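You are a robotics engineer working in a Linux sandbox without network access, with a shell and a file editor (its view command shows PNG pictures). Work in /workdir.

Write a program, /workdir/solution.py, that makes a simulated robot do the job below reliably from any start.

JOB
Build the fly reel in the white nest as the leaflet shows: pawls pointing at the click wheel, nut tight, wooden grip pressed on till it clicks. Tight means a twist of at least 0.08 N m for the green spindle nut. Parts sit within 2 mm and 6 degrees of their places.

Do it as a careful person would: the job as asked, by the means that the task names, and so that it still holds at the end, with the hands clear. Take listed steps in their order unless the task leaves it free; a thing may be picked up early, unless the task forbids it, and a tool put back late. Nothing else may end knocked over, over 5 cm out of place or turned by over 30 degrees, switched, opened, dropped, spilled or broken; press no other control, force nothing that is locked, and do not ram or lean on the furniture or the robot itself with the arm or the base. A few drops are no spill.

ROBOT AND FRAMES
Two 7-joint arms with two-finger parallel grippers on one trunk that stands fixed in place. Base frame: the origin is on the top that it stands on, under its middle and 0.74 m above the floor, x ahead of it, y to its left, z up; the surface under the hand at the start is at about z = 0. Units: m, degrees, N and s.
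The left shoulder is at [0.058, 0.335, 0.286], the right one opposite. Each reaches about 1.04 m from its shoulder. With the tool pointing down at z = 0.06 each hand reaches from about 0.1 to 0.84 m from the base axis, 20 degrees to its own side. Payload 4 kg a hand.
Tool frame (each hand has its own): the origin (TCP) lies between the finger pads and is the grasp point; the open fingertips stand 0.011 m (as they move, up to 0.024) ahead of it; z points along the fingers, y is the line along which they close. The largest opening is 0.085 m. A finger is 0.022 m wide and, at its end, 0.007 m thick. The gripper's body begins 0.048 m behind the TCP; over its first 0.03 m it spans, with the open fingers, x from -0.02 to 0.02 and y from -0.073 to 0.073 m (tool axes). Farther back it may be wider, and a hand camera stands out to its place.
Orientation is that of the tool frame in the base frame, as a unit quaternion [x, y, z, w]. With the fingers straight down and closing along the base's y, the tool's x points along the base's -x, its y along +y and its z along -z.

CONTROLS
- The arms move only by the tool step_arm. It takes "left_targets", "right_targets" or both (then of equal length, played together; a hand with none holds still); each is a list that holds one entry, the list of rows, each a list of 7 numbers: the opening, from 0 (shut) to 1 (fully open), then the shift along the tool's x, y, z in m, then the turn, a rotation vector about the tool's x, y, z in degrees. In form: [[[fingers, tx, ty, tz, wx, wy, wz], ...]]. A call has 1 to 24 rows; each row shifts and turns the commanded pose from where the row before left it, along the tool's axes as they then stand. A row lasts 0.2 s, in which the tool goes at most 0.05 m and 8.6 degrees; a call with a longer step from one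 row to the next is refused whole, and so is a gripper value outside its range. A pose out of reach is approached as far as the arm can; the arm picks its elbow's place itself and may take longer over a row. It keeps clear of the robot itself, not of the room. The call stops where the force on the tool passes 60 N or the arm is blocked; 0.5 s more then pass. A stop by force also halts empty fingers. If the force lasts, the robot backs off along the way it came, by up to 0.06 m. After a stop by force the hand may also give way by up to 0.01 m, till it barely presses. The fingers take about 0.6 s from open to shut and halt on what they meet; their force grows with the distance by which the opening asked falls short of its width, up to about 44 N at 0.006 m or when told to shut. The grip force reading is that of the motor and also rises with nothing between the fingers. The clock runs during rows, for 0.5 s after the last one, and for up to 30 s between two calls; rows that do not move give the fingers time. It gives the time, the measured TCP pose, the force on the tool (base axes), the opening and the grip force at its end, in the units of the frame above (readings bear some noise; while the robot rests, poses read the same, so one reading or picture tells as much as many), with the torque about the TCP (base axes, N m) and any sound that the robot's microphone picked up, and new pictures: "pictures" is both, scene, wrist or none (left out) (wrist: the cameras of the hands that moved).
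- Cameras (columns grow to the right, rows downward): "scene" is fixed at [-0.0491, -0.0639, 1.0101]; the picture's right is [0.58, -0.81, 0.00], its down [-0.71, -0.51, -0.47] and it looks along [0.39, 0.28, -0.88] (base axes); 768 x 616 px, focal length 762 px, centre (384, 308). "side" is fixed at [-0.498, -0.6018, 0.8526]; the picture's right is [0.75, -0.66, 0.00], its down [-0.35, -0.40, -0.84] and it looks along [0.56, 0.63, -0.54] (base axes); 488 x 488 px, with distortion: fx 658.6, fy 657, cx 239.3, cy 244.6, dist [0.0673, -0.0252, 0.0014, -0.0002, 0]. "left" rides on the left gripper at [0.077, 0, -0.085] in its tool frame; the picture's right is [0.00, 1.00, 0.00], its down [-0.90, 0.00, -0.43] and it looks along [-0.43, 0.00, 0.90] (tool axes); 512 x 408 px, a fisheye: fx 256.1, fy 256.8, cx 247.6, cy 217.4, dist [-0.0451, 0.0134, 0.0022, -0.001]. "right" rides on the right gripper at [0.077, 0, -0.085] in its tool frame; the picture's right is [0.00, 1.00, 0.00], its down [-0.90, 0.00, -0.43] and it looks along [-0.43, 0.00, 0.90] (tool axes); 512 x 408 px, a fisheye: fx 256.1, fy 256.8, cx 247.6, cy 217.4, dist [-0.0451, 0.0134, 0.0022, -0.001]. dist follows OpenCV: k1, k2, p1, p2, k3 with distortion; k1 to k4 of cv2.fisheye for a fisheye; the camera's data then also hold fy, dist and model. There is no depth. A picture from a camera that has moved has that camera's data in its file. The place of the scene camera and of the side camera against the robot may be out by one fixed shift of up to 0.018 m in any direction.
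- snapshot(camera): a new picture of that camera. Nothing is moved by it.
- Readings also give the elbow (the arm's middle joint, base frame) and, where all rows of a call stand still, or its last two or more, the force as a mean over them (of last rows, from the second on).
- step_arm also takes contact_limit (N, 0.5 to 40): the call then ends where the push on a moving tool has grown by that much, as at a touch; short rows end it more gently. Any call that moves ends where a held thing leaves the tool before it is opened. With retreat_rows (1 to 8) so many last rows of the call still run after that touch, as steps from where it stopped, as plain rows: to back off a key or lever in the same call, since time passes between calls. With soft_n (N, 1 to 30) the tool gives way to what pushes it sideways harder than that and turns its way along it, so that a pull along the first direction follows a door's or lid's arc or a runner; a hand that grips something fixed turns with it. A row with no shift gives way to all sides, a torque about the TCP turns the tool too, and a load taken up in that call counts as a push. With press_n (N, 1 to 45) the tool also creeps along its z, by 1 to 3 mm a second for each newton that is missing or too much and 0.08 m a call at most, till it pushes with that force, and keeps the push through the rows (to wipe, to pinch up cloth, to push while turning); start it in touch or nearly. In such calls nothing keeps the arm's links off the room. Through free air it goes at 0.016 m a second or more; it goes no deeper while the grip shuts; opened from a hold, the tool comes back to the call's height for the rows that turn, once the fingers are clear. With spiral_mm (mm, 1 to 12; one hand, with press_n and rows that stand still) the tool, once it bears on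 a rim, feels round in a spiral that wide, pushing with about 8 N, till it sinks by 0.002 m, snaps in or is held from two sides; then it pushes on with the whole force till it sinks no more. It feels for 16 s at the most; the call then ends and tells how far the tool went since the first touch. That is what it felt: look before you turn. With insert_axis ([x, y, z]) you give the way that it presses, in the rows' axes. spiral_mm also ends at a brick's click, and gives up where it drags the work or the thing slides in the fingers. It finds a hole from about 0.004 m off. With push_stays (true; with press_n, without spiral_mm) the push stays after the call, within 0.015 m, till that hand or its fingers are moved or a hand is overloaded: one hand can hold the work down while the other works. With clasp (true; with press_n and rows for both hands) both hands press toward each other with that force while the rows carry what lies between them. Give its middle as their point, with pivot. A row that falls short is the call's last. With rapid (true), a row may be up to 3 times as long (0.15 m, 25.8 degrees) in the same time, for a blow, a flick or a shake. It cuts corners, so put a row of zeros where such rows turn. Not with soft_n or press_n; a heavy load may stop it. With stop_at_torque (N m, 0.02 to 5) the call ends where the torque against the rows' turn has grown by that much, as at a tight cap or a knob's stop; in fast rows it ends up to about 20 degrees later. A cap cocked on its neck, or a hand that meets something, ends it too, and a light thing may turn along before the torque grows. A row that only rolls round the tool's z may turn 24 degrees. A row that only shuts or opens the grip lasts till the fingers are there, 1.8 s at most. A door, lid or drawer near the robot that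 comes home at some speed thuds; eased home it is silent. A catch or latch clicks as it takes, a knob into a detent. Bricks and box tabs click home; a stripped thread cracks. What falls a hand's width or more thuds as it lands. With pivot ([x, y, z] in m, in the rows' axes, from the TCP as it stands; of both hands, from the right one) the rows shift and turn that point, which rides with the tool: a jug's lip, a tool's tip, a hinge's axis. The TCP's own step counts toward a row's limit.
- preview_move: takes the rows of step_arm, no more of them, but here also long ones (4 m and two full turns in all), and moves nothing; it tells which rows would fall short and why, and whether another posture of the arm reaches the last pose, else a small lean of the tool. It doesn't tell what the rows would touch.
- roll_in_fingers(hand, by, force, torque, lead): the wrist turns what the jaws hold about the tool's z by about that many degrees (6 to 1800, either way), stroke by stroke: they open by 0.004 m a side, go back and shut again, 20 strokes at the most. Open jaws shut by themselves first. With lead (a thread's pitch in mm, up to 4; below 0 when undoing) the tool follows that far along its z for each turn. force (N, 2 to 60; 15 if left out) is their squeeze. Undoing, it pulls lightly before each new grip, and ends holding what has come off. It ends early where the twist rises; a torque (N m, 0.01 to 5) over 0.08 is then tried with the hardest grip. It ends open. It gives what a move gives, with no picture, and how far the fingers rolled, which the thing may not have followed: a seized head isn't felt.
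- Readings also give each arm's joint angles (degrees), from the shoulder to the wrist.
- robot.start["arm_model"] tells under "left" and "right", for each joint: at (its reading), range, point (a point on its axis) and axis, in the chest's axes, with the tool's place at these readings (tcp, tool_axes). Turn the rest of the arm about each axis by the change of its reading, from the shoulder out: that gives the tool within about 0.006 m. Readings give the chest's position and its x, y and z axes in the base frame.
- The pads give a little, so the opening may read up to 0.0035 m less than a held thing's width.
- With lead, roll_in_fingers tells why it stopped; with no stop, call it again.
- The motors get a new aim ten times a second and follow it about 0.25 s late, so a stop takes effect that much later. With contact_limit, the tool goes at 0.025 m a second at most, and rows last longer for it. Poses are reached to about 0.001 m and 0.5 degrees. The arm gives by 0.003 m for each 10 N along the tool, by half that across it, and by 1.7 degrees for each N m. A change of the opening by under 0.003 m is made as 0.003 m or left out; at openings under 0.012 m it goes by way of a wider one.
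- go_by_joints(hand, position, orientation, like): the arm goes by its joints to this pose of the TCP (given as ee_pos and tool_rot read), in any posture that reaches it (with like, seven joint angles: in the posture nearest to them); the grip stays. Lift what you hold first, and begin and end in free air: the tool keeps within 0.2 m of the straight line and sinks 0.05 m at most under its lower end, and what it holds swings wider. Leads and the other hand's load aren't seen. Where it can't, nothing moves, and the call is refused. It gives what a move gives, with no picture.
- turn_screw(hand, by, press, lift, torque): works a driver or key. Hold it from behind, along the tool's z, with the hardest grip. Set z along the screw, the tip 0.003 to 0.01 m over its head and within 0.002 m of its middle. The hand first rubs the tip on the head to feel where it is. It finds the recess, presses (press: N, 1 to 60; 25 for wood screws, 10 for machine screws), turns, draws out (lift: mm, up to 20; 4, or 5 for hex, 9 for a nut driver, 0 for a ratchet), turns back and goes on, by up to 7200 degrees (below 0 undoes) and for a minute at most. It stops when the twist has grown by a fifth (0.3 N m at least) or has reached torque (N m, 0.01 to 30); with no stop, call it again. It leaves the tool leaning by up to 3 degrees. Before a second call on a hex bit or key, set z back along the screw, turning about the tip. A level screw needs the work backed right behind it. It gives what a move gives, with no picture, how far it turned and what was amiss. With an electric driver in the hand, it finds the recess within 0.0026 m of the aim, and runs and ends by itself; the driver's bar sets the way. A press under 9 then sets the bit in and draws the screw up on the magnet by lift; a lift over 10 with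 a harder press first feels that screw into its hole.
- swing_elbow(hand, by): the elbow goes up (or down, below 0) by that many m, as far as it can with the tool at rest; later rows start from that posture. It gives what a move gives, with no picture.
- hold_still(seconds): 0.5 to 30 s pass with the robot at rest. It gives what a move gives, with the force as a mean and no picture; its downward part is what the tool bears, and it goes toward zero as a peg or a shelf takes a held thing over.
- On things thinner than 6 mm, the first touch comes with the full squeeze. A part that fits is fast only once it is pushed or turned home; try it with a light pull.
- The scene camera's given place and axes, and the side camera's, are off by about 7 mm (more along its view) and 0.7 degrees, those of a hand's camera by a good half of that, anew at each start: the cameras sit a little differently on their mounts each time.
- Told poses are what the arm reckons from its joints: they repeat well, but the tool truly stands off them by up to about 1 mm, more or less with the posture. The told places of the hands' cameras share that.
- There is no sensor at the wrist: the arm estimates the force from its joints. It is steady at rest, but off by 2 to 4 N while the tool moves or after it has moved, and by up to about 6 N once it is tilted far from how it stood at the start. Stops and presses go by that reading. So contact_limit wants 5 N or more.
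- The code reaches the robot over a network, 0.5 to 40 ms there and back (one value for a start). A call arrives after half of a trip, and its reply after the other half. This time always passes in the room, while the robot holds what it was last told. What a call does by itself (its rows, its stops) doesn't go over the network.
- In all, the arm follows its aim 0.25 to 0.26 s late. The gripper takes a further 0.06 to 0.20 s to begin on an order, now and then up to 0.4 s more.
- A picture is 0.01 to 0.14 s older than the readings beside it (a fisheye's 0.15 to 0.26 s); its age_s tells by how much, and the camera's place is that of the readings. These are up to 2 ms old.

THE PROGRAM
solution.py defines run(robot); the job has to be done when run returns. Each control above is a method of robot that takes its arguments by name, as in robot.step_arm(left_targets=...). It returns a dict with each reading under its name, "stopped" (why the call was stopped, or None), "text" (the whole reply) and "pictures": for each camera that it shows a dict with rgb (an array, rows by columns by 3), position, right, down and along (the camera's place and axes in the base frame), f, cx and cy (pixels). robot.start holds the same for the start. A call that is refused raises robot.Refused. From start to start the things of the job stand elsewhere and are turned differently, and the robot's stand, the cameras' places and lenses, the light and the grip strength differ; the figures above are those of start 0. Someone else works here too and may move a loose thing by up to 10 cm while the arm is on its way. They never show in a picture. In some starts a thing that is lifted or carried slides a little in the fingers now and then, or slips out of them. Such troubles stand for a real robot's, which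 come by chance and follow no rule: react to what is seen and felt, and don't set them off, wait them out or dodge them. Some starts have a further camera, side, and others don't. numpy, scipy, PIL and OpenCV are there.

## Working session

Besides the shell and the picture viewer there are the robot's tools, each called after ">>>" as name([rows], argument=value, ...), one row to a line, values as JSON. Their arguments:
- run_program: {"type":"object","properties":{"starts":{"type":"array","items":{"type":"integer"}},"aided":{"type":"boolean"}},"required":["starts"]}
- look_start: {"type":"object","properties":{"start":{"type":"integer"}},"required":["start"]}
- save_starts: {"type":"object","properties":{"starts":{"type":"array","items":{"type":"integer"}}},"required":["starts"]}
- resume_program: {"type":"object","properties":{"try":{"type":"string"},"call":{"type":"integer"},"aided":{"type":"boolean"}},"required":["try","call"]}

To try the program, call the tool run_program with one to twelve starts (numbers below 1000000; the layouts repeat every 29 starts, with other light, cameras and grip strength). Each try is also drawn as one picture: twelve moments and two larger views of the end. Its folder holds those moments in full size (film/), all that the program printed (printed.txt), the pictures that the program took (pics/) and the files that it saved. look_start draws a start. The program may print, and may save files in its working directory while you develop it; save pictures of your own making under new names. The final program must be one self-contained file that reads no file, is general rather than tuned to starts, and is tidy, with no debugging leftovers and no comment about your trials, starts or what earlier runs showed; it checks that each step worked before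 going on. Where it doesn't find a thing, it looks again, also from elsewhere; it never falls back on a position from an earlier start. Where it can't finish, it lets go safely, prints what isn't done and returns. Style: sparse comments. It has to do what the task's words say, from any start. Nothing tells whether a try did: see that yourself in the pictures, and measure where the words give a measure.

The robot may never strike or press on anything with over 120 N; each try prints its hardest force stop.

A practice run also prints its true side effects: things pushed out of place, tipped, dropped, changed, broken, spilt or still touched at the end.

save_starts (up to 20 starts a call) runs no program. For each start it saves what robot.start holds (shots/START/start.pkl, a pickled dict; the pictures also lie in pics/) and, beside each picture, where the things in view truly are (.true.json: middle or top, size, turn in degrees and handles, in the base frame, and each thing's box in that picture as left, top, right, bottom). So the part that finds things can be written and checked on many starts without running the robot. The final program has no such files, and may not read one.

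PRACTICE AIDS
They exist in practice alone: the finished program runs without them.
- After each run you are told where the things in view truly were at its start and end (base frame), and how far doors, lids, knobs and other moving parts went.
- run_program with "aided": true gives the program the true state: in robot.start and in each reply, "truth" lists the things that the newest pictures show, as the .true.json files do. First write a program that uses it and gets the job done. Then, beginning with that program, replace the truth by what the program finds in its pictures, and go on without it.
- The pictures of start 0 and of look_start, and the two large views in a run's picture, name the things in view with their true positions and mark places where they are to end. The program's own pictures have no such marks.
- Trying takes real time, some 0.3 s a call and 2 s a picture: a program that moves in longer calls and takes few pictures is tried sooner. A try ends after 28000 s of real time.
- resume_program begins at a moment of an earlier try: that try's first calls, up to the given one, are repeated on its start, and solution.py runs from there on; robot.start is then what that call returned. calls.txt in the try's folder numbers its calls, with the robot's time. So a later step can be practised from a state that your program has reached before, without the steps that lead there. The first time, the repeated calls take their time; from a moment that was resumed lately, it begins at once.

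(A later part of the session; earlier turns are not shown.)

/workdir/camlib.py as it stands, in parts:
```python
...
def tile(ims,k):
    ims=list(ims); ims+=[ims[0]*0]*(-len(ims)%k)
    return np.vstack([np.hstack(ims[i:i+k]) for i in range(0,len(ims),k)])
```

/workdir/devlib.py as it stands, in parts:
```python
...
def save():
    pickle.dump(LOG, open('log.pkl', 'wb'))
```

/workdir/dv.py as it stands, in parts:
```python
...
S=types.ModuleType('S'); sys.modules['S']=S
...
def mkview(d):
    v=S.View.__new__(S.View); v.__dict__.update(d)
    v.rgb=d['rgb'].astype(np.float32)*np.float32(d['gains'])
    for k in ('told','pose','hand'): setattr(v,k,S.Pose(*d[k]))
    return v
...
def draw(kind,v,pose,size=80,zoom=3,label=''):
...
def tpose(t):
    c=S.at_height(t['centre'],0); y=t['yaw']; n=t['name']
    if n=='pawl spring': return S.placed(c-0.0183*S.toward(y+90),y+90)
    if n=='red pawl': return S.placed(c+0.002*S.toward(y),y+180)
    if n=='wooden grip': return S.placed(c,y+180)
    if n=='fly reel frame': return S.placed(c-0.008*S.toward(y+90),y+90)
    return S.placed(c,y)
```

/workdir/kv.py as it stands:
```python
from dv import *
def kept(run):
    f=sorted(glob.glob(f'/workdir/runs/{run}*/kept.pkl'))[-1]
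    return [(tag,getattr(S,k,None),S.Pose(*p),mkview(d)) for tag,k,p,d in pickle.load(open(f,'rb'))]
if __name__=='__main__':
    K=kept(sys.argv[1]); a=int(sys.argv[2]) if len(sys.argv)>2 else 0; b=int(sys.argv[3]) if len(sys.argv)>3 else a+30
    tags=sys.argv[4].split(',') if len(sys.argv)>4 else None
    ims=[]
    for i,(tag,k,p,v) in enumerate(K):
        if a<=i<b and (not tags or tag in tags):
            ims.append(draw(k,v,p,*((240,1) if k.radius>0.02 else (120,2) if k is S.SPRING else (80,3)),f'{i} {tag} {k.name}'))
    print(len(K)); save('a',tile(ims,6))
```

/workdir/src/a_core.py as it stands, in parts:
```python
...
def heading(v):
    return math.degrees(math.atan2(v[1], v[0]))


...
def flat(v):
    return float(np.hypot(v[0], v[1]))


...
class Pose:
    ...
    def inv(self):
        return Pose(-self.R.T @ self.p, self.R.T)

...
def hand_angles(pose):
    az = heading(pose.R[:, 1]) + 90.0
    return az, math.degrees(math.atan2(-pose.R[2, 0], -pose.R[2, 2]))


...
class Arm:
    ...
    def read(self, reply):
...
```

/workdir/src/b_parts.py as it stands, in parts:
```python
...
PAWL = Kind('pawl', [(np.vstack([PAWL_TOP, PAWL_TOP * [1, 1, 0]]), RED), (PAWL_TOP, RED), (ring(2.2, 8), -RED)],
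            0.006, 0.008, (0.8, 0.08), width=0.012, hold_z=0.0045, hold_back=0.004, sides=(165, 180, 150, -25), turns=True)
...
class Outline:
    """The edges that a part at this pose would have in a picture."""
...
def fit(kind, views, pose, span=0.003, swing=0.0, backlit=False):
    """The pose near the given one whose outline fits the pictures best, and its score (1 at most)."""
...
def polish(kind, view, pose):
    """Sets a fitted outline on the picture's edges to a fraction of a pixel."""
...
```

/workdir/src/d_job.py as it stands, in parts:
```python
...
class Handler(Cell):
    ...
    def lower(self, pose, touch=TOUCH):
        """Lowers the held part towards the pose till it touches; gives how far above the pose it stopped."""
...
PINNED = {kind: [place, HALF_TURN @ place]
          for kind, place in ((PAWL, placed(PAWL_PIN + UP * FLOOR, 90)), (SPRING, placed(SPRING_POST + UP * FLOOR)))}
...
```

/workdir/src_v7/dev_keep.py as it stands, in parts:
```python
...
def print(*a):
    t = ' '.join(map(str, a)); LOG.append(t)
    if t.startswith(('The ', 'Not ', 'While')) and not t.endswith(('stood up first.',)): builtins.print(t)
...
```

>>> run_program(starts=[83,76,86,90,88,94], aided=true)

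```text
start 83: the program ran to its end; ended at 1075 s after 413 calls; force stops 0; side effects: none; picture: runs/055_start83/film.png
truly, at the start (base frame, m): fly reel frame middle [0.279, 0.595, 0.031], turned -95.0 degrees; bronze click wheel middle [0.135, 0.272, 0.004], turned 71.0 degrees; red pawl middle [0.111, 0.139, 0.004], turned 175.0 degrees; pawl spring middle [0.248, 0.055, 0.004], turned 159.0 degrees; small spool bearing middle [0.274, 0.423, 0.004], turned 156.0 degrees; red pawl middle [0.127, 0.101, 0.004], turned -142.0 degrees; pawl spring middle [0.015, 0.192, 0.004], turned -38.0 degrees; small spool bearing middle [0.378, 0.425, 0.004], turned 176.0 degrees; brass bearing spacer middle [0.167, 0.545, 0.007], turned -148.0 degrees; fly reel spool middle [0.365, 0.143, 0.02], turned -77.0 degrees; green spindle nut middle [0.188, 0.263, 0.007], turned 177.0 degrees; wooden grip middle [0.191, 0.459, 0.007], turned -66.0 degrees; knurled rotor nut middle [0.306, -0.007, 0.007], turned -90.0 degrees; winged drag nut middle [0.356, -0.058, 0.01], turned -90.0 degrees; bearing retainer middle [0.286, -0.067, 0.005], turned -90.0 degrees; rusty bearing middle [0.236, -0.007, 0.006], turned -90.0 degrees
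truly, at the end (base frame, m): fly reel frame middle [0.277, 0.339, 0.037], turned -90.0 degrees; bronze click wheel middle [0.269, 0.338, 0.015], turned 69.0 degrees; pawl spring middle [0.265, 0.308, 0.014], turned -90.0 degrees; small spool bearing middle [0.269, 0.339, 0.045], turned 95.0 degrees; pawl spring middle [0.274, 0.37, 0.014], turned 89.0 degrees; small spool bearing middle [0.27, 0.339, 0.023], turned 161.0 degrees; brass bearing spacer middle [0.269, 0.339, 0.034], turned 166.0 degrees; fly reel spool middle [0.27, 0.339, 0.041], turned -90.0 degrees; green spindle nut middle [0.269, 0.339, 0.066], turned 172.0 degrees; wooden grip middle [0.27, 0.3, 0.061], turned -137.0 degrees; care kit case middle [0.228, 0.853, 0.012], turned -90.0 degrees; white oiler middle [0.042, 0.829, 0.04], turned -90.0 degrees; bearing tube middle [0.042, 0.776, 0.029], turned -90.0 degrees; care kit leaflet middle [0.487, 0.896, 0.133], turned -90.0 degrees; pink swab carton middle [0.043, 0.897, 0.031], turned -90.0 degrees; purple disc box middle [0.042, 0.72, 0.022], turned -90.0 degrees
The click wheel once more: it had to be moved first.
The spring once more: the fingers did not get it.
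The spring once more: it lay elsewhere.
The spring once more: it had to be moved first.
The bearing once more: it had to be moved first.
The bearing once more: it had to be moved first.
The spacer once more: it had to be moved first.
The grip once more: it had to be moved first.
The fly reel is built.
The verdict: 11 seen; frame z 0.037 tilt 0 odd: [('red pawl', np.float64(0.2), 6.0, 0), ('red pawl', np.float64(1.0), 4.0, 0)]

start 76: the program ran to its end; ended at 901 s after 379 calls; force stops 0; side effects: none; picture: runs/055_start76/film.png
truly, at the start (base frame, m): fly reel frame middle [0.239, 0.301, 0.031], turned -166.0 degrees; bronze click wheel middle [0.243, 0.063, 0.004], turned -96.0 degrees; red pawl middle [0.115, -0.005, 0.004], turned -174.0 degrees; pawl spring middle [0.099, -0.192, 0.004], turned 123.0 degrees; small spool bearing middle [0.212, 0.392, 0.004], turned -120.0 degrees; red pawl middle [0.111, -0.066, 0.004], turned 20.0 degrees; pawl spring middle [0.187, 0.143, 0.004], turned -92.0 degrees; small spool bearing middle [0.455, -0.035, 0.004], turned -6.0 degrees; brass bearing spacer middle [0.212, 0.205, 0.007], turned 32.0 degrees; fly reel spool middle [0.362, -0.055, 0.02], turned -160.0 degrees; green spindle nut middle [0.095, 0.158, 0.007], turned 75.0 degrees; wooden grip middle [0.27, -0.108, 0.007], turned 89.0 degrees; care kit leaflet middle [0.514, 0.673, 0.133], turned -86.0 degrees; knurled rotor nut middle [0.409, -0.242, 0.007], turned -86.0 degrees; care kit case middle [0.26, 0.609, 0.012], turned -86.0 degrees; fly reel leaflet middle [0.616, 0.119, 0.133], turned -86.0 degrees
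truly, at the end (base frame, m): fly reel frame middle [0.351, 0.1, 0.037], turned -85.0 degrees; bronze click wheel middle [0.343, 0.099, 0.015], turned -104.0 degrees; pawl spring middle [0.345, 0.131, 0.014], turned 94.0 degrees; small spool bearing middle [0.343, 0.099, 0.045], turned -130.0 degrees; pawl spring middle [0.342, 0.068, 0.014], turned -85.0 degrees; small spool bearing middle [0.344, 0.099, 0.023], turned -1.0 degrees; brass bearing spacer middle [0.344, 0.099, 0.034], turned 24.0 degrees; fly reel spool middle [0.344, 0.099, 0.041], turned -86.0 degrees; green spindle nut middle [0.343, 0.099, 0.066], turned 5.0 degrees; wooden grip middle [0.346, 0.061, 0.061], turned 162.0 degrees; orange wax stick middle [0.13, 0.797, 0.028], turned -86.0 degrees; gear brush middle [0.062, 0.772, 0.045], turned -86.0 degrees; green cleaner flask middle [0.058, 0.827, 0.04], turned -86.0 degrees; yellow grease jar middle [0.066, 0.713, 0.021], turned -86.0 degrees; pink swab carton middle [0.072, 0.638, 0.031], turned -86.0 degrees; care kit leaflet middle [0.514, 0.673, 0.133], turned -86.0 degrees
The bearing once more: it had to be moved first.
The grip once more: it had to be moved first.
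The grip once more: it slipped out of the fingers.
The fly reel is built.
The verdict: 11 seen; frame z 0.037 tilt 0 odd: [('red pawl', np.float64(0.2), 5.0, 0)]

start 86: the program ran to its end; ended at 1009 s after 389 calls; force stops 0; side effects: none; picture: runs/055_start86/film.png
truly, at the start (base frame, m): fly reel frame middle [0.291, 0.276, 0.031], turned 68.0 degrees; bronze click wheel middle [0.13, -0.027, 0.004], turned 19.0 degrees; red pawl middle [0.177, -0.04, 0.004], turned 42.0 degrees; pawl spring middle [0.074, 0.125, 0.004], turned 22.0 degrees; small spool bearing middle [0.164, 0.202, 0.004], turned 61.0 degrees; red pawl middle [0.163, -0.208, 0.004], turned -155.0 degrees; pawl spring middle [0.392, 0.011, 0.004], turned 122.0 degrees; small spool bearing middle [0.285, 0.013, 0.004], turned 166.0 degrees; brass bearing spacer middle [0.124, -0.124, 0.007], turned 67.0 degrees; fly reel spool middle [0.303, -0.139, 0.02], turned 73.0 degrees; green spindle nut middle [0.067, 0.046, 0.007], turned -88.0 degrees; wooden grip middle [0.167, 0.03, 0.007], turned -138.0 degrees; fly reel leaflet middle [0.515, 0.132, 0.133], turned -83.0 degrees; knurled rotor nut middle [0.324, -0.239, 0.007], turned -83.0 degrees; winged drag nut middle [0.38, -0.282, 0.01], turned -83.0 degrees; bearing retainer middle [0.311, -0.301, 0.005], turned -83.0 degrees
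truly, at the end (base frame, m): fly reel frame middle [0.251, 0.101, 0.037], turned -83.0 degrees; bronze click wheel middle [0.243, 0.099, 0.015], turned 55.0 degrees; red pawl middle [0.24, 0.12, 0.014], turned 96.0 degrees; pawl spring middle [0.243, 0.068, 0.014], turned -82.0 degrees; small spool bearing middle [0.243, 0.1, 0.045], turned 56.0 degrees; pawl spring middle [0.243, 0.131, 0.014], turned 97.0 degrees; small spool bearing middle [0.243, 0.1, 0.023], turned 173.0 degrees; brass bearing spacer middle [0.243, 0.099, 0.034], turned 105.0 degrees; fly reel spool middle [0.243, 0.1, 0.041], turned -81.0 degrees; green spindle nut middle [0.243, 0.1, 0.066], turned -112.0 degrees; wooden grip middle [0.249, 0.062, 0.062], turned 164.0 degrees; care kit leaflet middle [0.389, 0.681, 0.133], turned -83.0 degrees; orange wax stick middle [0.0, 0.787, 0.028], turned -83.0 degrees; scrap tray middle [0.226, -0.556, 0.011], turned -83.0 degrees; care kit case middle [0.138, 0.605, 0.012], turned -83.0 degrees; surf reel spool middle [0.35, -0.538, 0.025], turned -83.0 degrees
The click wheel once more: it was not where it had been seen.
The pawl once more: it slid in the fingers.
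The spring once more: it had to be moved first.
The nut once more: it had to be moved first.
The grip once more: it slipped out of the fingers.
The grip once more: it had to be moved first.
The fly reel is built.
The verdict: 11 seen; frame z 0.037 tilt 0 odd: []

start 90: the program ran to its end; ended at 918 s after 353 calls; force stops 0; side effects: none; picture: runs/055_start90/film.png
truly, at the start (base frame, m): fly reel frame middle [0.181, 0.563, 0.031], turned 41.0 degrees; bronze click wheel middle [0.144, 0.227, 0.004], turned -19.0 degrees; red pawl middle [0.199, 0.253, 0.004], turned -175.0 degrees; pawl spring middle [0.191, 0.161, 0.004], turned 2.0 degrees; small spool bearing middle [0.193, 0.442, 0.004], turned 96.0 degrees; red pawl middle [0.266, 0.184, 0.004], turned 23.0 degrees; pawl spring middle [0.308, 0.067, 0.004], turned -15.0 degrees; small spool bearing middle [0.382, 0.496, 0.004], turned -10.0 degrees; brass bearing spacer middle [0.424, 0.375, 0.007], turned -150.0 degrees; fly reel spool middle [0.382, 0.2, 0.02], turned 13.0 degrees; green spindle nut middle [0.309, 0.476, 0.007], turned -96.0 degrees; wooden grip middle [0.162, 0.273, 0.007], turned 84.0 degrees; knurled rotor nut middle [0.358, 0.002, 0.007], turned -87.0 degrees; rusty bearing middle [0.288, -0.001, 0.006], turned -87.0 degrees; winged drag nut middle [0.411, -0.045, 0.01], turned -87.0 degrees; bearing retainer middle [0.341, -0.059, 0.005], turned -87.0 degrees
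truly, at the end (base frame, m): fly reel frame middle [0.31, 0.346, 0.037], turned -87.0 degrees; bronze click wheel middle [0.302, 0.346, 0.015], turned 0.0 degrees; red pawl middle [0.304, 0.325, 0.014], turned -89.0 degrees; pawl spring middle [0.3, 0.314, 0.014], turned -86.0 degrees; small spool bearing middle [0.302, 0.346, 0.045], turned 55.0 degrees; red pawl middle [0.301, 0.366, 0.014], turned 94.0 degrees; pawl spring middle [0.304, 0.377, 0.014], turned 92.0 degrees; small spool bearing middle [0.302, 0.346, 0.023], turned -36.0 degrees; brass bearing spacer middle [0.302, 0.346, 0.034], turned -116.0 degrees; fly reel spool middle [0.302, 0.345, 0.041], turned -88.0 degrees; green spindle nut middle [0.302, 0.345, 0.066], turned -132.0 degrees; wooden grip middle [0.304, 0.307, 0.061], turned 91.0 degrees; care kit case middle [0.231, 0.857, 0.012], turned -87.0 degrees; bearing tube middle [0.051, 0.769, 0.029], turned -87.0 degrees; white oiler middle [0.048, 0.823, 0.04], turned -87.0 degrees; purple disc box middle [0.053, 0.713, 0.022], turned -87.0 degrees
The frame once more: it lay elsewhere.
The click wheel once more: the fingers met something.
The click wheel once more: the fingers met something.
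The click wheel once more: it had to be moved first.
The bearing once more: it had to be moved first.
The fly reel is built.
The verdict: 11 seen; frame z 0.037 tilt 0 odd: []

start 88: the program ran to its end; ended at 775 s after 313 calls; force stops 0; side effects: none; picture: runs/055_start88/film.png
truly, at the start (base frame, m): fly reel frame middle [0.269, 0.369, 0.031], turned 71.0 degrees; bronze click wheel middle [0.222, 0.174, 0.004], turned -87.0 degrees; red pawl middle [0.32, -0.036, 0.004], turned -95.0 degrees; pawl spring middle [0.206, 0.108, 0.004], turned -128.0 degrees; small spool bearing middle [0.161, 0.282, 0.004], turned -158.0 degrees; red pawl middle [0.289, -0.09, 0.004], turned 51.0 degrees; pawl spring middle [0.093, -0.018, 0.004], turned -69.0 degrees; small spool bearing middle [0.386, 0.307, 0.004], turned 20.0 degrees; brass bearing spacer middle [0.074, 0.068, 0.007], turned -4.0 degrees; fly reel spool middle [0.412, -0.021, 0.02], turned -14.0 degrees; green spindle nut middle [0.166, 0.179, 0.007], turned -112.0 degrees; wooden grip middle [0.261, 0.031, 0.007], turned -175.0 degrees; care kit case middle [0.327, 0.679, 0.012], turned -94.0 degrees; care kit leaflet middle [0.588, 0.707, 0.133], turned -94.0 degrees; knurled rotor nut middle [0.358, -0.185, 0.007], turned -94.0 degrees; rusty bearing middle [0.288, -0.181, 0.006], turned -94.0 degrees
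truly, at the end (base frame, m): fly reel frame middle [0.348, 0.162, 0.037], turned -95.0 degrees; bronze click wheel middle [0.34, 0.163, 0.015], turned -91.0 degrees; red pawl middle [0.338, 0.142, 0.014], turned -98.0 degrees; pawl spring middle [0.334, 0.132, 0.014], turned -95.0 degrees; small spool bearing middle [0.34, 0.163, 0.045], turned 168.0 degrees; red pawl middle [0.342, 0.184, 0.014], turned 86.0 degrees; pawl spring middle [0.346, 0.194, 0.014], turned 85.0 degrees; small spool bearing middle [0.34, 0.163, 0.023], turned -16.0 degrees; brass bearing spacer middle [0.34, 0.163, 0.034], turned 51.0 degrees; fly reel spool middle [0.34, 0.163, 0.041], turned -95.0 degrees; green spindle nut middle [0.34, 0.163, 0.066], turned -136.0 degrees; wooden grip middle [0.337, 0.125, 0.061], turned 174.0 degrees; orange wax stick middle [0.225, 0.883, 0.028], turned -94.0 degrees; pink swab carton middle [0.145, 0.733, 0.031], turned -94.0 degrees; yellow grease jar middle [0.15, 0.808, 0.021], turned -94.0 degrees; white oiler middle [0.141, 0.665, 0.04], turned -94.0 degrees
The spring once more: it had to be moved first.
The fly reel is built.
The verdict: 11 seen; frame z 0.037 tilt 0 odd: []

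start 94: the program ran to its end; ended at 793 s after 331 calls; force stops 0; side effects: none; picture: runs/055_start94/film.png
truly, at the start (base frame, m): fly reel frame middle [0.32, 0.416, 0.031], turned -124.0 degrees; bronze click wheel middle [0.227, 0.087, 0.004], turned -159.0 degrees; red pawl middle [0.113, -0.016, 0.004], turned 95.0 degrees; pawl spring middle [0.449, 0.144, 0.004], turned 163.0 degrees; small spool bearing middle [0.231, 0.218, 0.004], turned 13.0 degrees; red pawl middle [0.108, -0.064, 0.004], turned -150.0 degrees; pawl spring middle [0.216, 0.01, 0.004], turned -59.0 degrees; small spool bearing middle [0.137, 0.298, 0.004], turned 24.0 degrees; brass bearing spacer middle [0.181, 0.248, 0.007], turned 70.0 degrees; fly reel spool middle [0.401, -0.042, 0.02], turned 15.0 degrees; green spindle nut middle [0.449, 0.207, 0.007], turned -84.0 degrees; wooden grip middle [0.276, 0.085, 0.007], turned 175.0 degrees; knurled rotor nut middle [0.372, -0.151, 0.007], turned -90.0 degrees; fly reel leaflet middle [0.606, 0.194, 0.133], turned -90.0 degrees; rusty bearing middle [0.302, -0.151, 0.006], turned -90.0 degrees; winged drag nut middle [0.422, -0.201, 0.01], turned -90.0 degrees
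truly, at the end (base frame, m): fly reel frame middle [0.34, 0.195, 0.037], turned -90.0 degrees; bronze click wheel middle [0.331, 0.195, 0.015], turned -130.0 degrees; red pawl middle [0.332, 0.216, 0.014], turned 89.0 degrees; pawl spring middle [0.328, 0.164, 0.014], turned -89.0 degrees; small spool bearing middle [0.332, 0.195, 0.023], turned -1.0 degrees; red pawl middle [0.332, 0.174, 0.014], turned -91.0 degrees; pawl spring middle [0.335, 0.226, 0.014], turned 90.0 degrees; small spool bearing middle [0.332, 0.195, 0.045], turned 24.0 degrees; brass bearing spacer middle [0.331, 0.195, 0.034], turned 58.0 degrees; fly reel spool middle [0.332, 0.195, 0.041], turned -92.0 degrees; green spindle nut middle [0.332, 0.195, 0.066], turned -72.0 degrees; wooden grip middle [0.33, 0.157, 0.061], turned 179.0 degrees; care kit case middle [0.287, 0.709, 0.012], turned -90.0 degrees; care kit leaflet middle [0.545, 0.754, 0.133], turned -90.0 degrees; purple disc box middle [0.102, 0.574, 0.022], turned -90.0 degrees
The pawl once more: it had to be moved first.
The bearing once more: it had to be moved first.
The grip once more: it had to be moved first.
The fly reel is built.
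The verdict: 11 seen; frame z 0.037 tilt 0 odd: [('wooden grip', np.float64(2.0), 0, 1)]
```

```bash
cd /workdir && cat > pw.py <<'E'
import sys,glob,pickle,numpy as np
wrap=lambda d:(d+180)%360-180
for pat in sys.argv[1:]:
  for f in sorted(glob.glob(f'runs/{pat}*/kept.pkl')):
    out=[];last=None
    for i,(tag,k,p,d) in enumerate(pickle.load(open(f,'rb'))):
        T=d.get('truth') or []
        F=[t for t in T if t['name']=='fly reel frame']
        if not F: continue
        F=F[0]; c=np.array(F['centre'][:2])
        P=sorted([t for t in T if t['name']=='red pawl' and np.linalg.norm(np.array(t['centre'][:2])-c)<0.03 and t['centre'][2]<0.016],key=lambda t:t['centre'][1])
        now={('-' if t['centre'][1]<c[1] else '+'):int(wrap(2*(t['yaw']-F['yaw']))/2) for t in P}
        if now and (last is None or any(s not in last or abs(v-last[s])>1 for s,v in now.items())):
            out.append(f"{i}:{tag[:4]}/{k[:4].lower()} "+','.join(f'{s}{v:+d}'.replace('-+','a').replace('--','a-').replace('++','b').replace('+-','b-') for s,v in now.items())); last={**(last or {}),**now}
        if now: fin=now
    print(f.split('/')[1],' | '.join(out),'END',fin if out else '')
E
python3 pw.py 055 052 051 047 045; grep -E "settle|snapped|placed|regrip|== state" runs/055_start83/log.txt | cut -c1-120; grep -hE "settle|snapped" runs/055_*/log.txt
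```

```text
055_start76 17:base/fram a-5 | 24:base/fram a-5,b0 END {'-': -5, '+': -1}
055_start83 22:base/fram a-3 | 29:base/fram a-3,b1 | 101:plac/nut a-6,b4 END {'-': -6, '+': 4}
055_start86 25:base/fram b-1 | 38:base/fram a-1,b-1 END {'-': -1, '+': -1}
055_start88 17:base/fram a-3 | 24:base/fram a-3,b0 END {'-': -3, '+': 1}
055_start90 27:base/fram a-1 | 34:base/fram a-2,b1 END {'-': -2, '+': 1}
055_start94 22:base/fram b0 | 29:base/fram a-1,b-1 END {'-': -1, '+': -1}
052_start65 22:base/fram b-1 | 29:base/fram a-2,b-1 END {'-': -1, '+': -1}
052_start70 22:base/fram b-1 | 25:base/fram b-4 | 28:base/fram b-2 | 37:base/fram a-1,b-2 END {'-': -1, '+': -1}
052_start76 17:base/fram a-4 | 23:base/fram a1 | 30:base/fram a1,b-1 | 93:clos/nut a-1,b0 END {'-': -1, '+': 0}
052_start81 22:base/fram b0 | 29:base/fram a-3,b0 END {'-': -2, '+': 1}
052_start82 17:base/fram a-1 | 24:base/fram a-1,b0 END {'-': -1, '+': -1}
052_start83 22:base/fram a1 END {'-': 1}
052_start85 17:base/fram a0 | 24:base/fram a-1,b0 END {'-': 0, '+': 0}
052_start86 17:base/fram a-1 | 30:base/fram a0,b-1 END {'-': 0, '+': -1}
051_start73 26:base/fram b1 | 38:base/fram a0,b2 END {'-': 0, '+': 1}
051_start74 17:base/fram a0 | 29:base/fram a0,b-3 END {'-': 0, '+': -3}
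051_start75 28:base/fram a-2 | 31:base/fram a4 | 38:base/fram a3,b2 END {'-': 3, '+': 2}
051_start76 17:base/fram a-8 | 20:base/fram a4 | 23:base/fram a0 | 30:base/fram a0,b4 | 33:base/fram a1,b-5 | 36:base/fram a1,b2 END {'-': 0, '+': 2}
051_start77 17:base/fram b2 | 20:base/fram b-5 | 23:base/fram b0 | 30:base/fram a0,b1 | 33:base/fram a-4,b1 | 36:base/fram a4,b1 | 39:base/fram a0,b1 END {'-': 0, '+': 1}
051_start78 17:base/fram a0 | 29:base/fram a0,b2 | 32:base/fram a0,b-1 END {'-': 0, '+': -1}
051_start79 17:base/fram a1 | 30:base/fram a0,b-2 | 99:plac/nut a0,b4 END {'-': 0, '+': 3}
051_start80 17:base/fram b-1 | 24:base/fram a1,b0 | 78:base/spoo a-1,b0 END {'-': -1, '+': 0}
047_start65 25:base/fram b2 | 27:base/fram b-6 | 29:base/fram b0 | 36:base/fram a5,b0 | 38:base/fram b-3 END {'+': -3}
047_start66 22:base/fram a2 | 31:base/fram a1,b0 END {'-': 0, '+': 0}
047_start67 17:base/fram b-1 END {'+': -1}
047_start68 17:base/fram a0 | 24:base/fram a0,b-1 END {'-': -1, '+': -1}
047_start69 17:base/fram a0 | 24:base/fram a0,b0 END {'-': 0, '+': 1}
047_start70 22:base/fram a10 | 24:base/fram a-4 | 26:base/fram a-1 | 33:base/fram a-1,b-1 END {'-': -1, '+': -1}
047_start71 17:base/fram a0 | 29:base/fram a0,b1 END {'-': 1, '+': 1}
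047_start72 17:base/fram b0 | 24:base/fram a0,b0 END {'-': 1, '+': 1}
045_start58 17:base/fram a5 | 29:clos/pawl a3 | 37:base/fram a-1 | 44:base/fram a-1,b1 END {'-': -1, '+': 1}
045_start59 17:base/fram a2 | 26:base/fram a2,b1 END {'-': 2, '+': 0}
045_start60 17:base/fram b0 | 24:base/fram a0,b0 END {'-': -1, '+': 0}
045_start61 22:base/fram a-2 | 29:base/fram a-2,b0 END {'-': -2, '+': 1}
045_start62 17:base/fram b0 | 29:base/fram a0,b-1 | 95:base/spoo a1,b1 END {'-': 1, '+': 1}
045_start63 27:base/fram b1 | 34:base/fram a2,b1 END {'-': 2, '+': 1}
045_start64 18:base/fram b1 | 25:base/fram a-1,b2 END {'-': -1, '+': 1}
045_start65 42:base/fram b0 | 50:base/fram a1,b-1 END {'-': 1, '+': 0}
== state 0 frame call 3
  placed [0.1  0.39] -0.0 0.45
== state 1 click wheel call 59
== state 2 click wheel call 76
  placed [-0.22  0.22] 0.0 0.67
== state 3 pawl call 89
  placed [-0.34 -0.03] -1.4 0.77
== state 4 pawl call 101
  placed [0.96 0.24] 1.7 0.79
== state 5 spring call 117
  placed [ 0.22 -0.43] 0.6 0.53
== state 6 spring call 132
== state 7 spring call 139
== state 8 spring call 142
== state 9 spring call 154
  placed [0.42 0.65] -0.2 0.54
== state 10 bearing call 171
== state 11 bearing call 186
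== state 12 bearing call 198
  placed [0.13 0.21] 0.0 0.48
== state 13 spacer call 243
== state 14 spacer call 263
  placed [0.08 0.2 ] 0.0 0.32
== state 15 bearing call 280
  placed [-0.19  0.47] 0.0 0.67
== state 16 spool call 311
  placed [-0.34 -0.09] -0.0 0.82
== state 17 nut call 324
   settle 4 [ 0.18 -0.16  0.47]
  settled [ 0.18 -0.13  4.47]
  placed [-1.21 -0.62] 0.0 0.54
  snapped by [-1.45  0.16  4.47]
  placed [-0.98  0.07] -0.0 0.54
== state 18 grip call 347
== state 19 grip call 371
== state 20 grip call 384
  placed [-0.13  0.31] -0.0 0.62
   settle 10 [-0.23  0.1  -0.46]
  settled [-0.24  0.23  3.54]
  snapped by [0.1  0.48 3.74]
   settle 4 [ 0.18 -0.16  0.47]
  settled [ 0.18 -0.13  4.47]
  snapped by [-1.45  0.16  4.47]
   settle 1 [ 0.1  -0.02 -0.06]
  settled [-0.   -0.03  3.94]
  snapped by [-0.13 -0.08  4.04]
   settle 16 [-0.3   0.16 -0.43]
  settled [-0.4   0.06  3.57]
  snapped by [ 0.81 -0.36  3.77]
   settle 20 [ 0.18 -0.05  0.45]
  settled [0.18 0.07 4.45]
  snapped by [-0.27 -0.21  4.35]
   settle 1 [0.01 0.19 0.13]
  settled [-0.    0.28  4.13]
  snapped by [ 0.3  -0.46  4.13]
```

```bash
cd /workdir && cat > t.py <<'E'
from kv import *
for run in ('055_start83','051_start79','055_start88'):
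  K=kept(run); print(run)
  for i,(tag,k,p,v) in enumerate(K):
    if k in (S.NUT,S.SPOOL) and tag in('hover','base','release','placed'):
        T={t['name']:t for t in v.truth}
        g=lambda n:(np.array(T[n]['centre'])*1000).round().astype(int).tolist() if n in T else None
        print(i,tag,k.name,(p.p*1000).round(1),'nut',g('green spindle nut'),'spool',g('fly reel spool'),'frame',g('fly reel frame'),T.get('fly reel frame',{}).get('yaw'),[t['yaw'] for t in v.truth if t['name']=='red pawl'],np.round(S.hand_angles(v.hand)))
E
python3 t.py; grep -A8 "nut call" runs/055_start83/log.txt | cut -c1-200 | head -20; grep rolled runs/055_start83/log.txt
```

```text
055_start83
93 hover spool [269.8 337.3  78.1] nut [188, 263, 7] spool [270, 337, 98] frame [277, 338, 37] -90.0 [-93.0, 90.0] [-15.  -0.]
94 placed spool [269.4 338.2  21. ] nut [188, 263, 7] spool [270, 338, 41] frame [277, 338, 37] -91.0 [-93.0, 90.0] [-15.  -0.]
98 hover nut [269.5 337.7  83.7] nut [270, 338, 91] spool [270, 338, 41] frame [277, 338, 37] -91.0 [-93.0, 90.0] [14. -0.]
99 base spool [269.3 338.   21. ] nut [270, 338, 91] spool [270, 338, 41] frame [277, 338, 37] -91.0 [-93.0, 90.0] [14. -0.]
100 release nut [269.3 337.9  69. ] nut [270, 338, 76] spool [270, 338, 41] frame [277, 338, 37] -91.0 [-93.0, 90.0] [11.  0.]
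101 placed nut [267.9 337.5  64.5] nut [268, 337, 72] spool [268, 338, 41] frame [276, 337, 37] -90.0 [-96.0, 94.0] [11.  0.]
102 base spool [269.6 337.7  21. ] nut [269, 338, 66] spool [270, 339, 41] frame [277, 338, 37] -90.0 [-96.0, 94.0] [59.  0.]
103 placed nut [269.7 338.6  58.7] nut [269, 338, 66] spool [270, 339, 41] frame [277, 338, 37] -90.0 [-96.0, 94.0] [59.  0.]
118 base spool [269.4 338.1  21. ] nut [269, 338, 66] spool [270, 339, 41] frame [277, 338, 37] -90.0 [-96.0, 94.0] [59. -0.]
119 base spool [269.3 338.3  21. ] nut [269, 339, 66] spool [270, 339, 41] frame [277, 339, 37] -90.0 [-96.0, 94.0] [59. -0.]
051_start79
91 hover spool [328.2 187.   79.2] nut [201, 128, 7] spool [328, 187, 99] frame [336, 188, 37] -89.0 [-89.0, 89.0] [106.  -0.]
92 placed spool [329.3 186.9  21. ] nut [201, 128, 7] spool [329, 187, 41] frame [337, 188, 37] -89.0 [-89.0, 89.0] [106.  -0.]
96 hover nut [329.  186.   84.1] nut [329, 187, 92] spool [329, 187, 41] frame [337, 188, 37] -89.0 [-89.0, 89.0] [106.   0.]
97 base spool [328.5 187.   21. ] nut [329, 187, 92] spool [329, 187, 41] frame [337, 188, 37] -89.0 [-89.0, 89.0] [106.   0.]
98 release nut [328.4 187.2  68.3] nut [328, 188, 76] spool [329, 187, 41] frame [337, 188, 37] -89.0 [-89.0, 89.0] [105.   0.]
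99 placed nut [328.4 188.   64.5] nut [328, 188, 72] spool [329, 188, 41] frame [336, 188, 37] -90.0 [-90.0, 94.0] [105.   0.]
100 base spool [329.1 188.4  21. ] nut [329, 189, 66] spool [329, 189, 41] frame [337, 189, 37] -90.0 [-90.0, 93.0] [161.  -0.]
101 placed nut [328.3 188.9  58.7] nut [329, 189, 66] spool [329, 189, 41] frame [337, 189, 37] -90.0 [-90.0, 93.0] [161.  -0.]
113 base spool [328.4 188.   21. ] nut [329, 189, 66] spool [329, 189, 41] frame [337, 189, 37] -90.0 [-90.0, 93.0] [59.  0.]
114 base spool [328. 188.  21.] nut [329, 189, 66] spool [329, 188, 41] frame [337, 189, 37] -90.0 [-90.0, 93.0] [59.  0.]
055_start88
69 hover spool [340.  161.1  78.4] nut [166, 179, 7] spool [340, 161, 98] frame [348, 161, 37] -94.0 [-97.0, 87.0] [-64.   0.]
70 placed spool [340.2 161.6  21. ] nut [166, 179, 7] spool [340, 162, 41] frame [348, 161, 37] -94.0 [-97.0, 87.0] [-64.   0.]
74 hover nut [340.  162.6  83.9] nut [340, 162, 91] spool [340, 162, 41] frame [348, 161, 37] -94.0 [-97.0, 87.0] [-64.  -0.]
75 base spool [339.7 162.2  21. ] nut [340, 162, 91] spool [340, 162, 41] frame [348, 161, 37] -94.0 [-97.0, 87.0] [-64.  -0.]
76 release nut [339.4 162.8  68.3] nut [339, 162, 76] spool [340, 162, 41] frame [348, 161, 37] -94.0 [-97.0, 87.0] [-63.   0.]
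77 placed nut [340.1 162.3  64.5] nut [340, 162, 72] spool [340, 162, 41] frame [348, 161, 37] -94.0 [-97.0, 87.0] [-63.  -0.]
78 base spool [339.5 163.1  21. ] nut [340, 163, 66] spool [340, 163, 41] frame [348, 162, 37] -95.0 [-98.0, 86.0] [-11.  -0.]
79 placed nut [340.7 162.9  58.7] nut [340, 163, 66] spool [340, 163, 41] frame [348, 162, 37] -95.0 [-98.0, 86.0] [-11.  -0.]
89 base spool [340.8 162.8  21. ] nut [340, 163, 66] spool [340, 163, 41] frame [348, 162, 37] -95.0 [-98.0, 86.0] [114.  -1.]
90 base spool [340.6 162.   21. ] nut [340, 163, 66] spool [340, 163, 41] frame [348, 162, 37] -95.0 [-98.0, 86.0] [114.  -1.]
== state 17 nut call 324
plan nut right [15. -0.] [14. -0.] [ 0.    0.   26.96] 22 1.3 [ 66.  69. -32.  27.  30.  88. -95.]
  seen [-0.82  0.23] 0.0 0.54
  seen [ 0.   -0.17] 0.0 0.5
  down [-0.47 -0.63 -1.46] False [ 0.5 -0.7  1.5]
  closed 0.0218 0.41 [-0.03  0.03  0.12] 0.1
  carried 0.0218 0.41 [-0.57 -0.23 -0.  ] 0.0
  base [ 0.14 -0.08] 0.7 0.64
   settle 4 [ 0.18 -0.16  0.47]
  rolled {'fingers rolled': 810.0, 'strokes': 6} 1.8
  rolled {'fingers rolled': 910.0, 'strokes': 6} 3.0
  rolled {'stopped': 'the twist at the wrist rose to the torque asked for', 'fingers rolled': 425.0, 'strokes': 5} 3.5
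```

```bash
cd /workdir && ls runs | tail -12; for r in runs/053* runs/054*; do echo $r; grep -vE "^  (base|seen|down|closed|carried)|^step|^plan|^==" $r/log.txt | cut -c1-170; done
```

```text
052_start82
052_start83
052_start85
052_start86
053_start76
054_start76
055_start76
055_start83
055_start86
055_start88
055_start90
055_start94
runs/053_start76
trial (-0.7, 0) 3.5 at [-1.    0.06 -3.39] [-0.1 -0.9 -0.2] ([0, 0, 34], 0, [343, 100, 41], [1.0, 179.0])
      0.0243 ([1, 0, 31], 0, [343, 100, 41], [1.0, 179.0])
      0.0243 ([1, 0, 31], 0, [343, 100, 41], [1.0, 179.0])
      0.0243 ([1, 0, 31], 0, [343, 100, 41], [1.0, 179.0])
  placed [ 0.39 -0.33] 0.0 0.29
   regrip [ 0.  0. -0.] [-0.5 -0.6  0.7] ([0, 0, 31], 0, [343, 100, 41], [2.0, 180.0])
   up 1.5 [ 0.3 -3.4 -4.5] ([0, 0, 30], 1, [344, 98, 42], [1.0, 179.0])
   up 3 [-0.2 -2.  -2.6] ([0, 0, 34], 0, [342, 99, 41], [1.0, 180.0])
   up 5 [-0.8 -2.  -2.4] ([1, 0, 36], 0, [342, 99, 41], [1.0, 180.0])
trial (0, 0.8) 3.5 at [-0.34  0.37 -3.8 ] [-0.6 -1.1 -0.7] ([2, 1, 34], 0, [342, 99, 41], [1.0, 180.0])
      0.0253 ([-1, 0, 31], 0, [343, 99, 41], [1.0, 180.0])
      0.0253 ([-1, 0, 31], 0, [343, 99, 41], [1.0, 180.0])
      0.0253 ([-1, 0, 31], 0, [343, 99, 41], [1.0, 180.0])
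  placed [-0.93 -0.62] 0.0 0.32
   regrip [ 0.   0.  -0.3] [-0.6 -2.1  1.1] ([0, 0, 31], 0, [343, 99, 41], [2.0, 179.0])
   up 1.5 [-1.4  0.1 -0.3] ([-1, -1, 32], 0, [344, 99, 41], [0.0, 178.0])
   up 3 [-1.5 -0.2 -1.1] ([-1, -1, 34], 0, [344, 99, 41], [0.0, 178.0])
   up 5 [-1.3  0.3 -2.2] ([0, -1, 36], 0, [344, 99, 41], [0.0, 178.0])
trial (0, -1.2) 3.5 at [ 0.23 -0.36 -3.5 ] [-0.2 -0.1 -0.6] ([-2, -1, 34], 0, [344, 99, 41], [0.0, 178.0])
      0.0243 ([-128, 233, -29], 62, [342, 98, 41], [1.0, 178.0])
      0.0243 ([-181, 263, -34], 0, [342, 98, 41], [1.0, 178.0])
      0.0243 ([-181, 263, -34], 0, [342, 98, 41], [1.0, 178.0])
Not done: fell. Still to fit: nut, grip
The verdict: 11 seen; frame z 0.037 tilt 0 odd: [('green spindle nut', np.float64(6.0), 0, 0), ('wooden grip', np.float64(192.9), 0, 86)]
runs/054_start76
true nut - est [-0.37  1.43  7.37] tool [ 1.31 -0.64 -7.37]
firm [-0.1 -0.3] [0 0] h -0.1 Fz 0.0 [ 0  0 31] [0 0 0] pawls [] []
firm [ 0.3 -0.2] [-1 -1] h -0.2 Fz -2.4 [-1  0 31] [ 0 -1  0] pawls [] []
firm [0.6 0.7] [ 0 -1] h -0.3 Fz -2.5 [ 0  0 30] [ 0 -1  1] pawls [] []
firm [ 1.3 -0.3] [-1  1] h -0.5 Fz -0.9 [ 0  0 30] [-1  0  1] pawls [] []
firm [0.1 0.1] [ 0 -2] h -0.6 Fz -0.9 [ 0  0 31] [ 0 -2  0] pawls [] []
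firm [-0.5  0.7] [ 0 -2] h -1.1 Fz -2.1 [ 0  0 31] [ 0 -1  0] pawls [] []
firm [ 0.2 -0.8] [-1  1] h 1.9 Fz 4.6 [-1  2 33] [0 0 0] pawls [] []
firm [-1.3  0.9] [ 0 -1] h -0.1 Fz -3.2 [ 0  0 30] [ 0 -1  1] pawls [] []
firm [ 0.2 -0.1] [1 1] h -0.6 Fz -4.5 [ 0  0 31] [0 0 0] pawls [] []
firm [ 0.8 -0. ] [0 1] h 0.6 Fz -2.6 [ 0  0 31] [0 0 0] pawls [] []
firm [ 0.1 -0.8] [-1  1] h 0.3 Fz -2.5 [-1  0 31] [-1  0  0] pawls [] []
firm [-1.2 -0. ] [ 0 -1] h 1.2 Fz -2.8 [ 0  0 30] [ 0 -1  1] pawls [] []
firm [-0.4  0.1] [ 0 -1] h 1.1 Fz -1.7 [ 0 -1 30] [0 0 1] pawls [] []
firm [ 0.  -0.6] [0 1] h 1.3 Fz 0.4 [ 0  0 31] [0 1 0] pawls [] []
firm [-0.3  1.5] [1 0] h -0.9 Fz -1.1 [ 0  0 33] [1 0 0] pawls [] []
firm [-1.9  0.4] [ 0 -1] h -0.4 Fz -0.4 [ 1 -1 33] [0 0 0] pawls [] []
firm [ 0.2 -0.2] [0 1] h -0.3 Fz -0.9 [ 0  1 33] [0 0 0] pawls [] []
firm [-0.5  0.3] [1 0] h -1.1 Fz 0.7 [ 1  0 35] [0 0 0] pawls [] []
firm [-0.1  1.2] [2 0] h -0.3 Fz -0.3 [ 1  1 35] [0 0 0] pawls [] []
firm [-0.   1.1] [1 1] h -0.3 Fz -0.6 [ 1  1 35] [0 0 0] pawls [] []
firm [ 0.2 -0.4] [0 1] h -0.3 Fz -0.4 [ 0  1 35] [0 0 0] pawls [] []
firm [-0.5  1. ] [1 0] h -0.9 Fz -1.6 [ 1  0 35] [0 0 0] pawls [] []
firm [-1.6  0.6] [ 1 -1] h -0.6 Fz 0.0 [ 1 -1 35] [0 0 0] pawls [] []
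firm [ 1.9 -0.3] [0 3] h -0.4 Fz -1.2 [ 0  3 35] [0 0 0] pawls [] []
firm [-0.1  0.1] [0 1] h -1.2 Fz -1.6 [ 0  1 35] [0 0 0] pawls [] []
firm [-0.4 -0.4] [0 0] h -0.8 Fz 0.3 [ 0  0 35] [0 0 0] pawls [] []
true spool - est [-0.28  0.8  20.  ] tool [  0.67  -0.44 -20.  ]
Not done: end. Still to fit: nut, grip
The verdict: 4 seen; frame z 0.037 tilt 0 odd: [('green spindle nut', np.float64(30.0), 0, 2), ('wooden grip', np.float64(192.8), 0, 86)]
```

```bash
cd /workdir && cat > pawlstat.py <<'E'
from kv import *
D=[]
for d in sorted(glob.glob('runs/0[4-9]*_start*')):
    if not os.path.exists(d+'/kept.pkl') or d[5:8]<'045': continue
    raw=pickle.load(open(d+'/kept.pkl','rb'))
    for i,(tag,k,p,v) in enumerate(raw):
        if tag=='base' and k=='FRAME' and v.get('truth'):
            F=[t for t in v['truth'] if t['name']=='fly reel frame'][0]
            P=[t for t in v['truth'] if t['name']=='red pawl' and np.linalg.norm(np.array(t['centre'][:2])-F['centre'][:2])<0.03 and t['centre'][2]<0.016]
            nxt=raw[i+1] if i+1<len(raw) else (None,None)
            D.append((d[5:],i,S.Pose(*p),v,F,P,nxt[0],nxt[1],raw[i-1][0],raw[i-1][1]))
pickle.dump([(a,b,(c.p,c.R),*r) for a,b,c,*r in D],open('/tmp/pawl.pkl','wb'))
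print(len(D))
E
python3 pawlstat.py; cat > t.py <<'E'
from kv import *
import collections
exec(compile(open('src/d_job.py').read(),'d','exec'),S.__dict__)
D=pickle.load(open('/tmp/pawl.pkl','rb'))
R=[]
for run,i,fp,v,F,P,nt,nk,pt,pk in D:
    fp=S.Pose(*fp); v=mkview(v)
    for t in P:
        tp=tpose(t); pl=min(S.PINNED[S.PAWL],key=lambda pl:S.flat((fp@pl).p-tp.p))
        pose,sc=S.fit(S.PAWL,[v],fp@pl,0.003,15); pose=S.polish(S.PAWL,v,pose)
        cam=pose.inv()@v.pose.p
        R.append((run,i,nt+'/'+nk if nt=='placed' else pt+'/'+pk,'a' if pl.p[1]<0 else 'b',sc,S.wrap(2*(pose.yaw-tp.yaw))/2,S.wrap(fp.yaw-F['yaw']-90),S.heading(cam),S.flat(cam),cam[2]))
pickle.dump(R,open('/tmp/pawlR.pkl','wb'))
G=collections.defaultdict(list)
for r in R: G[r[2],r[3]].append(r[4:7])
for k,v in sorted(G.items()):
    v=np.array(v); g=v[v[:,0]>0.5]
    if len(g): print(k,len(v),len(g),'pawl err',g[:,1].mean().round(1),g[:,1].std().round(1),'frame err',g[:,2].mean().round(1),g[:,2].std().round(1))
for r in R:
    if r[0] in('055_start76','055_start83') and r[3]=='a': print(r[:4],np.round(r[4:],2))
E
python3 t.py
```

```text
617
('base/FRAME', 'a') 5 5 pawl err 2.9 1.4 frame err 0.1 0.3
('base/FRAME', 'b') 5 5 pawl err -2.3 0.7 frame err 0.1 0.3
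('hover/BEARING', 'a') 66 64 pawl err -0.8 3.8 frame err 0.1 0.4
('hover/BEARING', 'b') 66 64 pawl err 0.5 4.1 frame err 0.1 0.4
('hover/PAWL', 'a') 21 1 pawl err -1.0 0.0 frame err 0.2 0.0
('hover/PAWL', 'b') 17 2 pawl err -0.2 0.7 frame err 0.5 0.3
('hover/SPACER', 'a') 34 32 pawl err -0.0 2.4 frame err 0.2 0.4
('hover/SPACER', 'b') 34 32 pawl err -0.9 2.5 frame err 0.2 0.4
('hover/SPRING', 'a') 70 70 pawl err 0.5 2.1 frame err 0.1 0.4
('hover/SPRING', 'b') 70 70 pawl err 0.3 2.0 frame err 0.1 0.4
('placed/BEARING', 'a') 71 67 pawl err -0.1 2.0 frame err 0.1 0.4
('placed/BEARING', 'b') 71 64 pawl err -0.7 2.2 frame err 0.1 0.4
('placed/PAWL', 'a') 80 57 pawl err 0.5 1.2 frame err 0.1 0.4
('placed/PAWL', 'b') 69 50 pawl err 0.6 1.3 frame err 0.2 0.4
('placed/SPACER', 'a') 34 32 pawl err 0.8 2.6 frame err 0.1 0.4
('placed/SPACER', 'b') 34 32 pawl err -0.7 3.8 frame err 0.1 0.4
('placed/SPRING', 'a') 70 70 pawl err 0.1 3.0 frame err 0.1 0.3
('placed/SPRING', 'b') 70 70 pawl err 0.3 2.5 frame err 0.1 0.3
('055_start76', 17, 'placed/PAWL', 'a') [  0.74   2.22  -0.11 -25.85   0.07   0.17]
('055_start76', 23, 'hover/PAWL', 'a') [  0.09 -35.39  -0.11  21.67   0.12   0.13]
('055_start76', 24, 'placed/PAWL', 'a') [  0.05  13.82  -0.04 -31.66   0.12   0.17]
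('055_start76', 30, 'hover/SPRING', 'a') [  0.59   1.97  -0.24 -77.99   0.05   0.13]
('055_start76', 31, 'placed/SPRING', 'a') [  0.73   1.29  -0.09 -83.32   0.05   0.17]
('055_start76', 37, 'hover/SPRING', 'a') [ 0.71 -1.41 -0.08 59.53  0.06  0.13]
('055_start76', 38, 'placed/SPRING', 'a') [ 0.73 -3.22 -0.08 60.7   0.06  0.16]
('055_start76', 44, 'hover/BEARING', 'a') [ 0.74 -2.1   0.18 92.3   0.07  0.17]
('055_start76', 45, 'placed/BEARING', 'a') [ 0.74 -1.97  0.18 92.25  0.07  0.17]
('055_start76', 51, 'hover/SPACER', 'a') [  0.7   -0.87   0.05 -57.4    0.08   0.18]
('055_start76', 52, 'placed/SPACER', 'a') [  0.69   0.65   0.05 -58.25   0.08   0.17]
('055_start76', 63, 'hover/BEARING', 'a') [  0.67   1.88   0.05 -46.02   0.09   0.18]
('055_start76', 64, 'placed/BEARING', 'a') [  0.65   0.59   0.05 -44.59   0.09   0.17]
('055_start83', 22, 'placed/PAWL', 'a') [  0.77   1.26  -0.08 -18.52   0.07   0.17]
('055_start83', 28, 'hover/PAWL', 'a') [  0.19  38.22   0.01 -32.35   0.11   0.14]
('055_start83', 29, 'placed/PAWL', 'a') [  0.26  42.73  -0.15 -37.11   0.11   0.18]
('055_start83', 35, 'hover/SPRING', 'a') [  0.66   2.45  -0.27 -68.66   0.05   0.13]
('055_start83', 36, 'placed/SPRING', 'a') [  0.74   3.26  -0.12 -70.29   0.05   0.17]
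('055_start83', 51, 'hover/SPRING', 'a') [ 0.64 -0.81 -0.16 58.63  0.06  0.14]
('055_start83', 52, 'placed/SPRING', 'a') [ 0.71 -3.52  0.38 61.08  0.06  0.18]
('055_start83', 68, 'hover/BEARING', 'a') [  0.65   4.65   0.44 -22.71   0.1    0.18]
('055_start83', 69, 'placed/BEARING', 'a') [  0.6    3.22  -0.41 -20.83   0.1    0.17]
('055_start83', 80, 'hover/SPACER', 'a') [  0.66   1.17  -0.57 -55.08   0.09   0.18]
('055_start83', 81, 'placed/SPACER', 'a') [  0.66  -0.93  -0.57 -53.06   0.09   0.17]
('055_start83', 87, 'hover/BEARING', 'a') [  0.65  -0.92  -0.46 -52.76   0.08   0.18]
('055_start83', 88, 'placed/BEARING', 'a') [  0.6   -0.32  -0.62 -52.97   0.08   0.17]
```

```bash
cd /workdir && cat > t.py <<'E'
import pickle,numpy as np
R=pickle.load(open('/tmp/pawlR.pkl','rb'))
for name,sel in (('placed/PAWL',lambda r:r[2]=='placed/PAWL'),('all',lambda r:True)):
  v=np.array([r[4:] for r in R if sel(r) and r[4]>0.65]); print(name)
  for a in range(-180,180,15):
    g=v[(v[:,3]>=a)&(v[:,3]<a+15)]
    if len(g): print(a,len(g),g[:,1].mean().round(1),g[:,1].std().round(1),g[:,4].mean().round(3))
E
python3 t.py; cat > t.py <<'E'
from kv import *
ims=[]
for run,i in (('055_start76',18),('055_start83',23),('055_start88',18),('055_start94',23)):
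    tag,k,p,v=kept(run)[i]
    ims.append(draw(k,v,p,48,8,run))
    o=S.Outline(k,v,p); c=(o.uv.min(0)+o.uv.max(0))/2
    ims.append(np.clip(cv2.resize(cv2.getRectSubPix(v.rgb,(48,48),tuple(map(float,c))),None,fx=8,fy=8,interpolation=cv2.INTER_CUBIC)*1.4,0,255).astype(np.uint8))
save('a',tile(ims,4))
E
python3 t.py
```

```text
placed/PAWL
-180 25 -0.2 1.0 0.087
-165 9 -0.7 0.5 0.107
-45 1 5.0 0.0 0.076
-30 12 2.2 1.4 0.072
120 3 -0.1 1.0 0.039
135 3 1.5 0.7 0.076
150 12 0.7 1.0 0.08
165 42 0.6 0.7 0.079
all
-180 25 -0.2 1.0 0.087
-165 17 -0.5 0.6 0.082
-150 18 -1.2 0.9 0.057
-135 12 0.5 1.0 0.063
-120 2 2.5 0.5 0.067
-105 7 3.4 0.6 0.069
-90 113 2.5 1.0 0.055
-75 48 1.5 0.8 0.078
-60 37 0.7 0.9 0.087
-45 11 2.7 1.7 0.093
-30 14 1.8 3.5 0.075
0 4 1.7 7.1 0.079
15 4 1.0 5.1 0.097
30 7 -2.9 1.0 0.095
45 95 -1.8 0.9 0.064
60 60 -2.1 1.1 0.067
75 46 -1.4 1.0 0.074
90 44 -2.5 0.9 0.073
105 13 -2.8 1.0 0.068
120 34 -1.5 1.0 0.058
135 10 0.7 0.9 0.063
150 20 0.6 0.9 0.07
165 42 0.6 0.7 0.079
```

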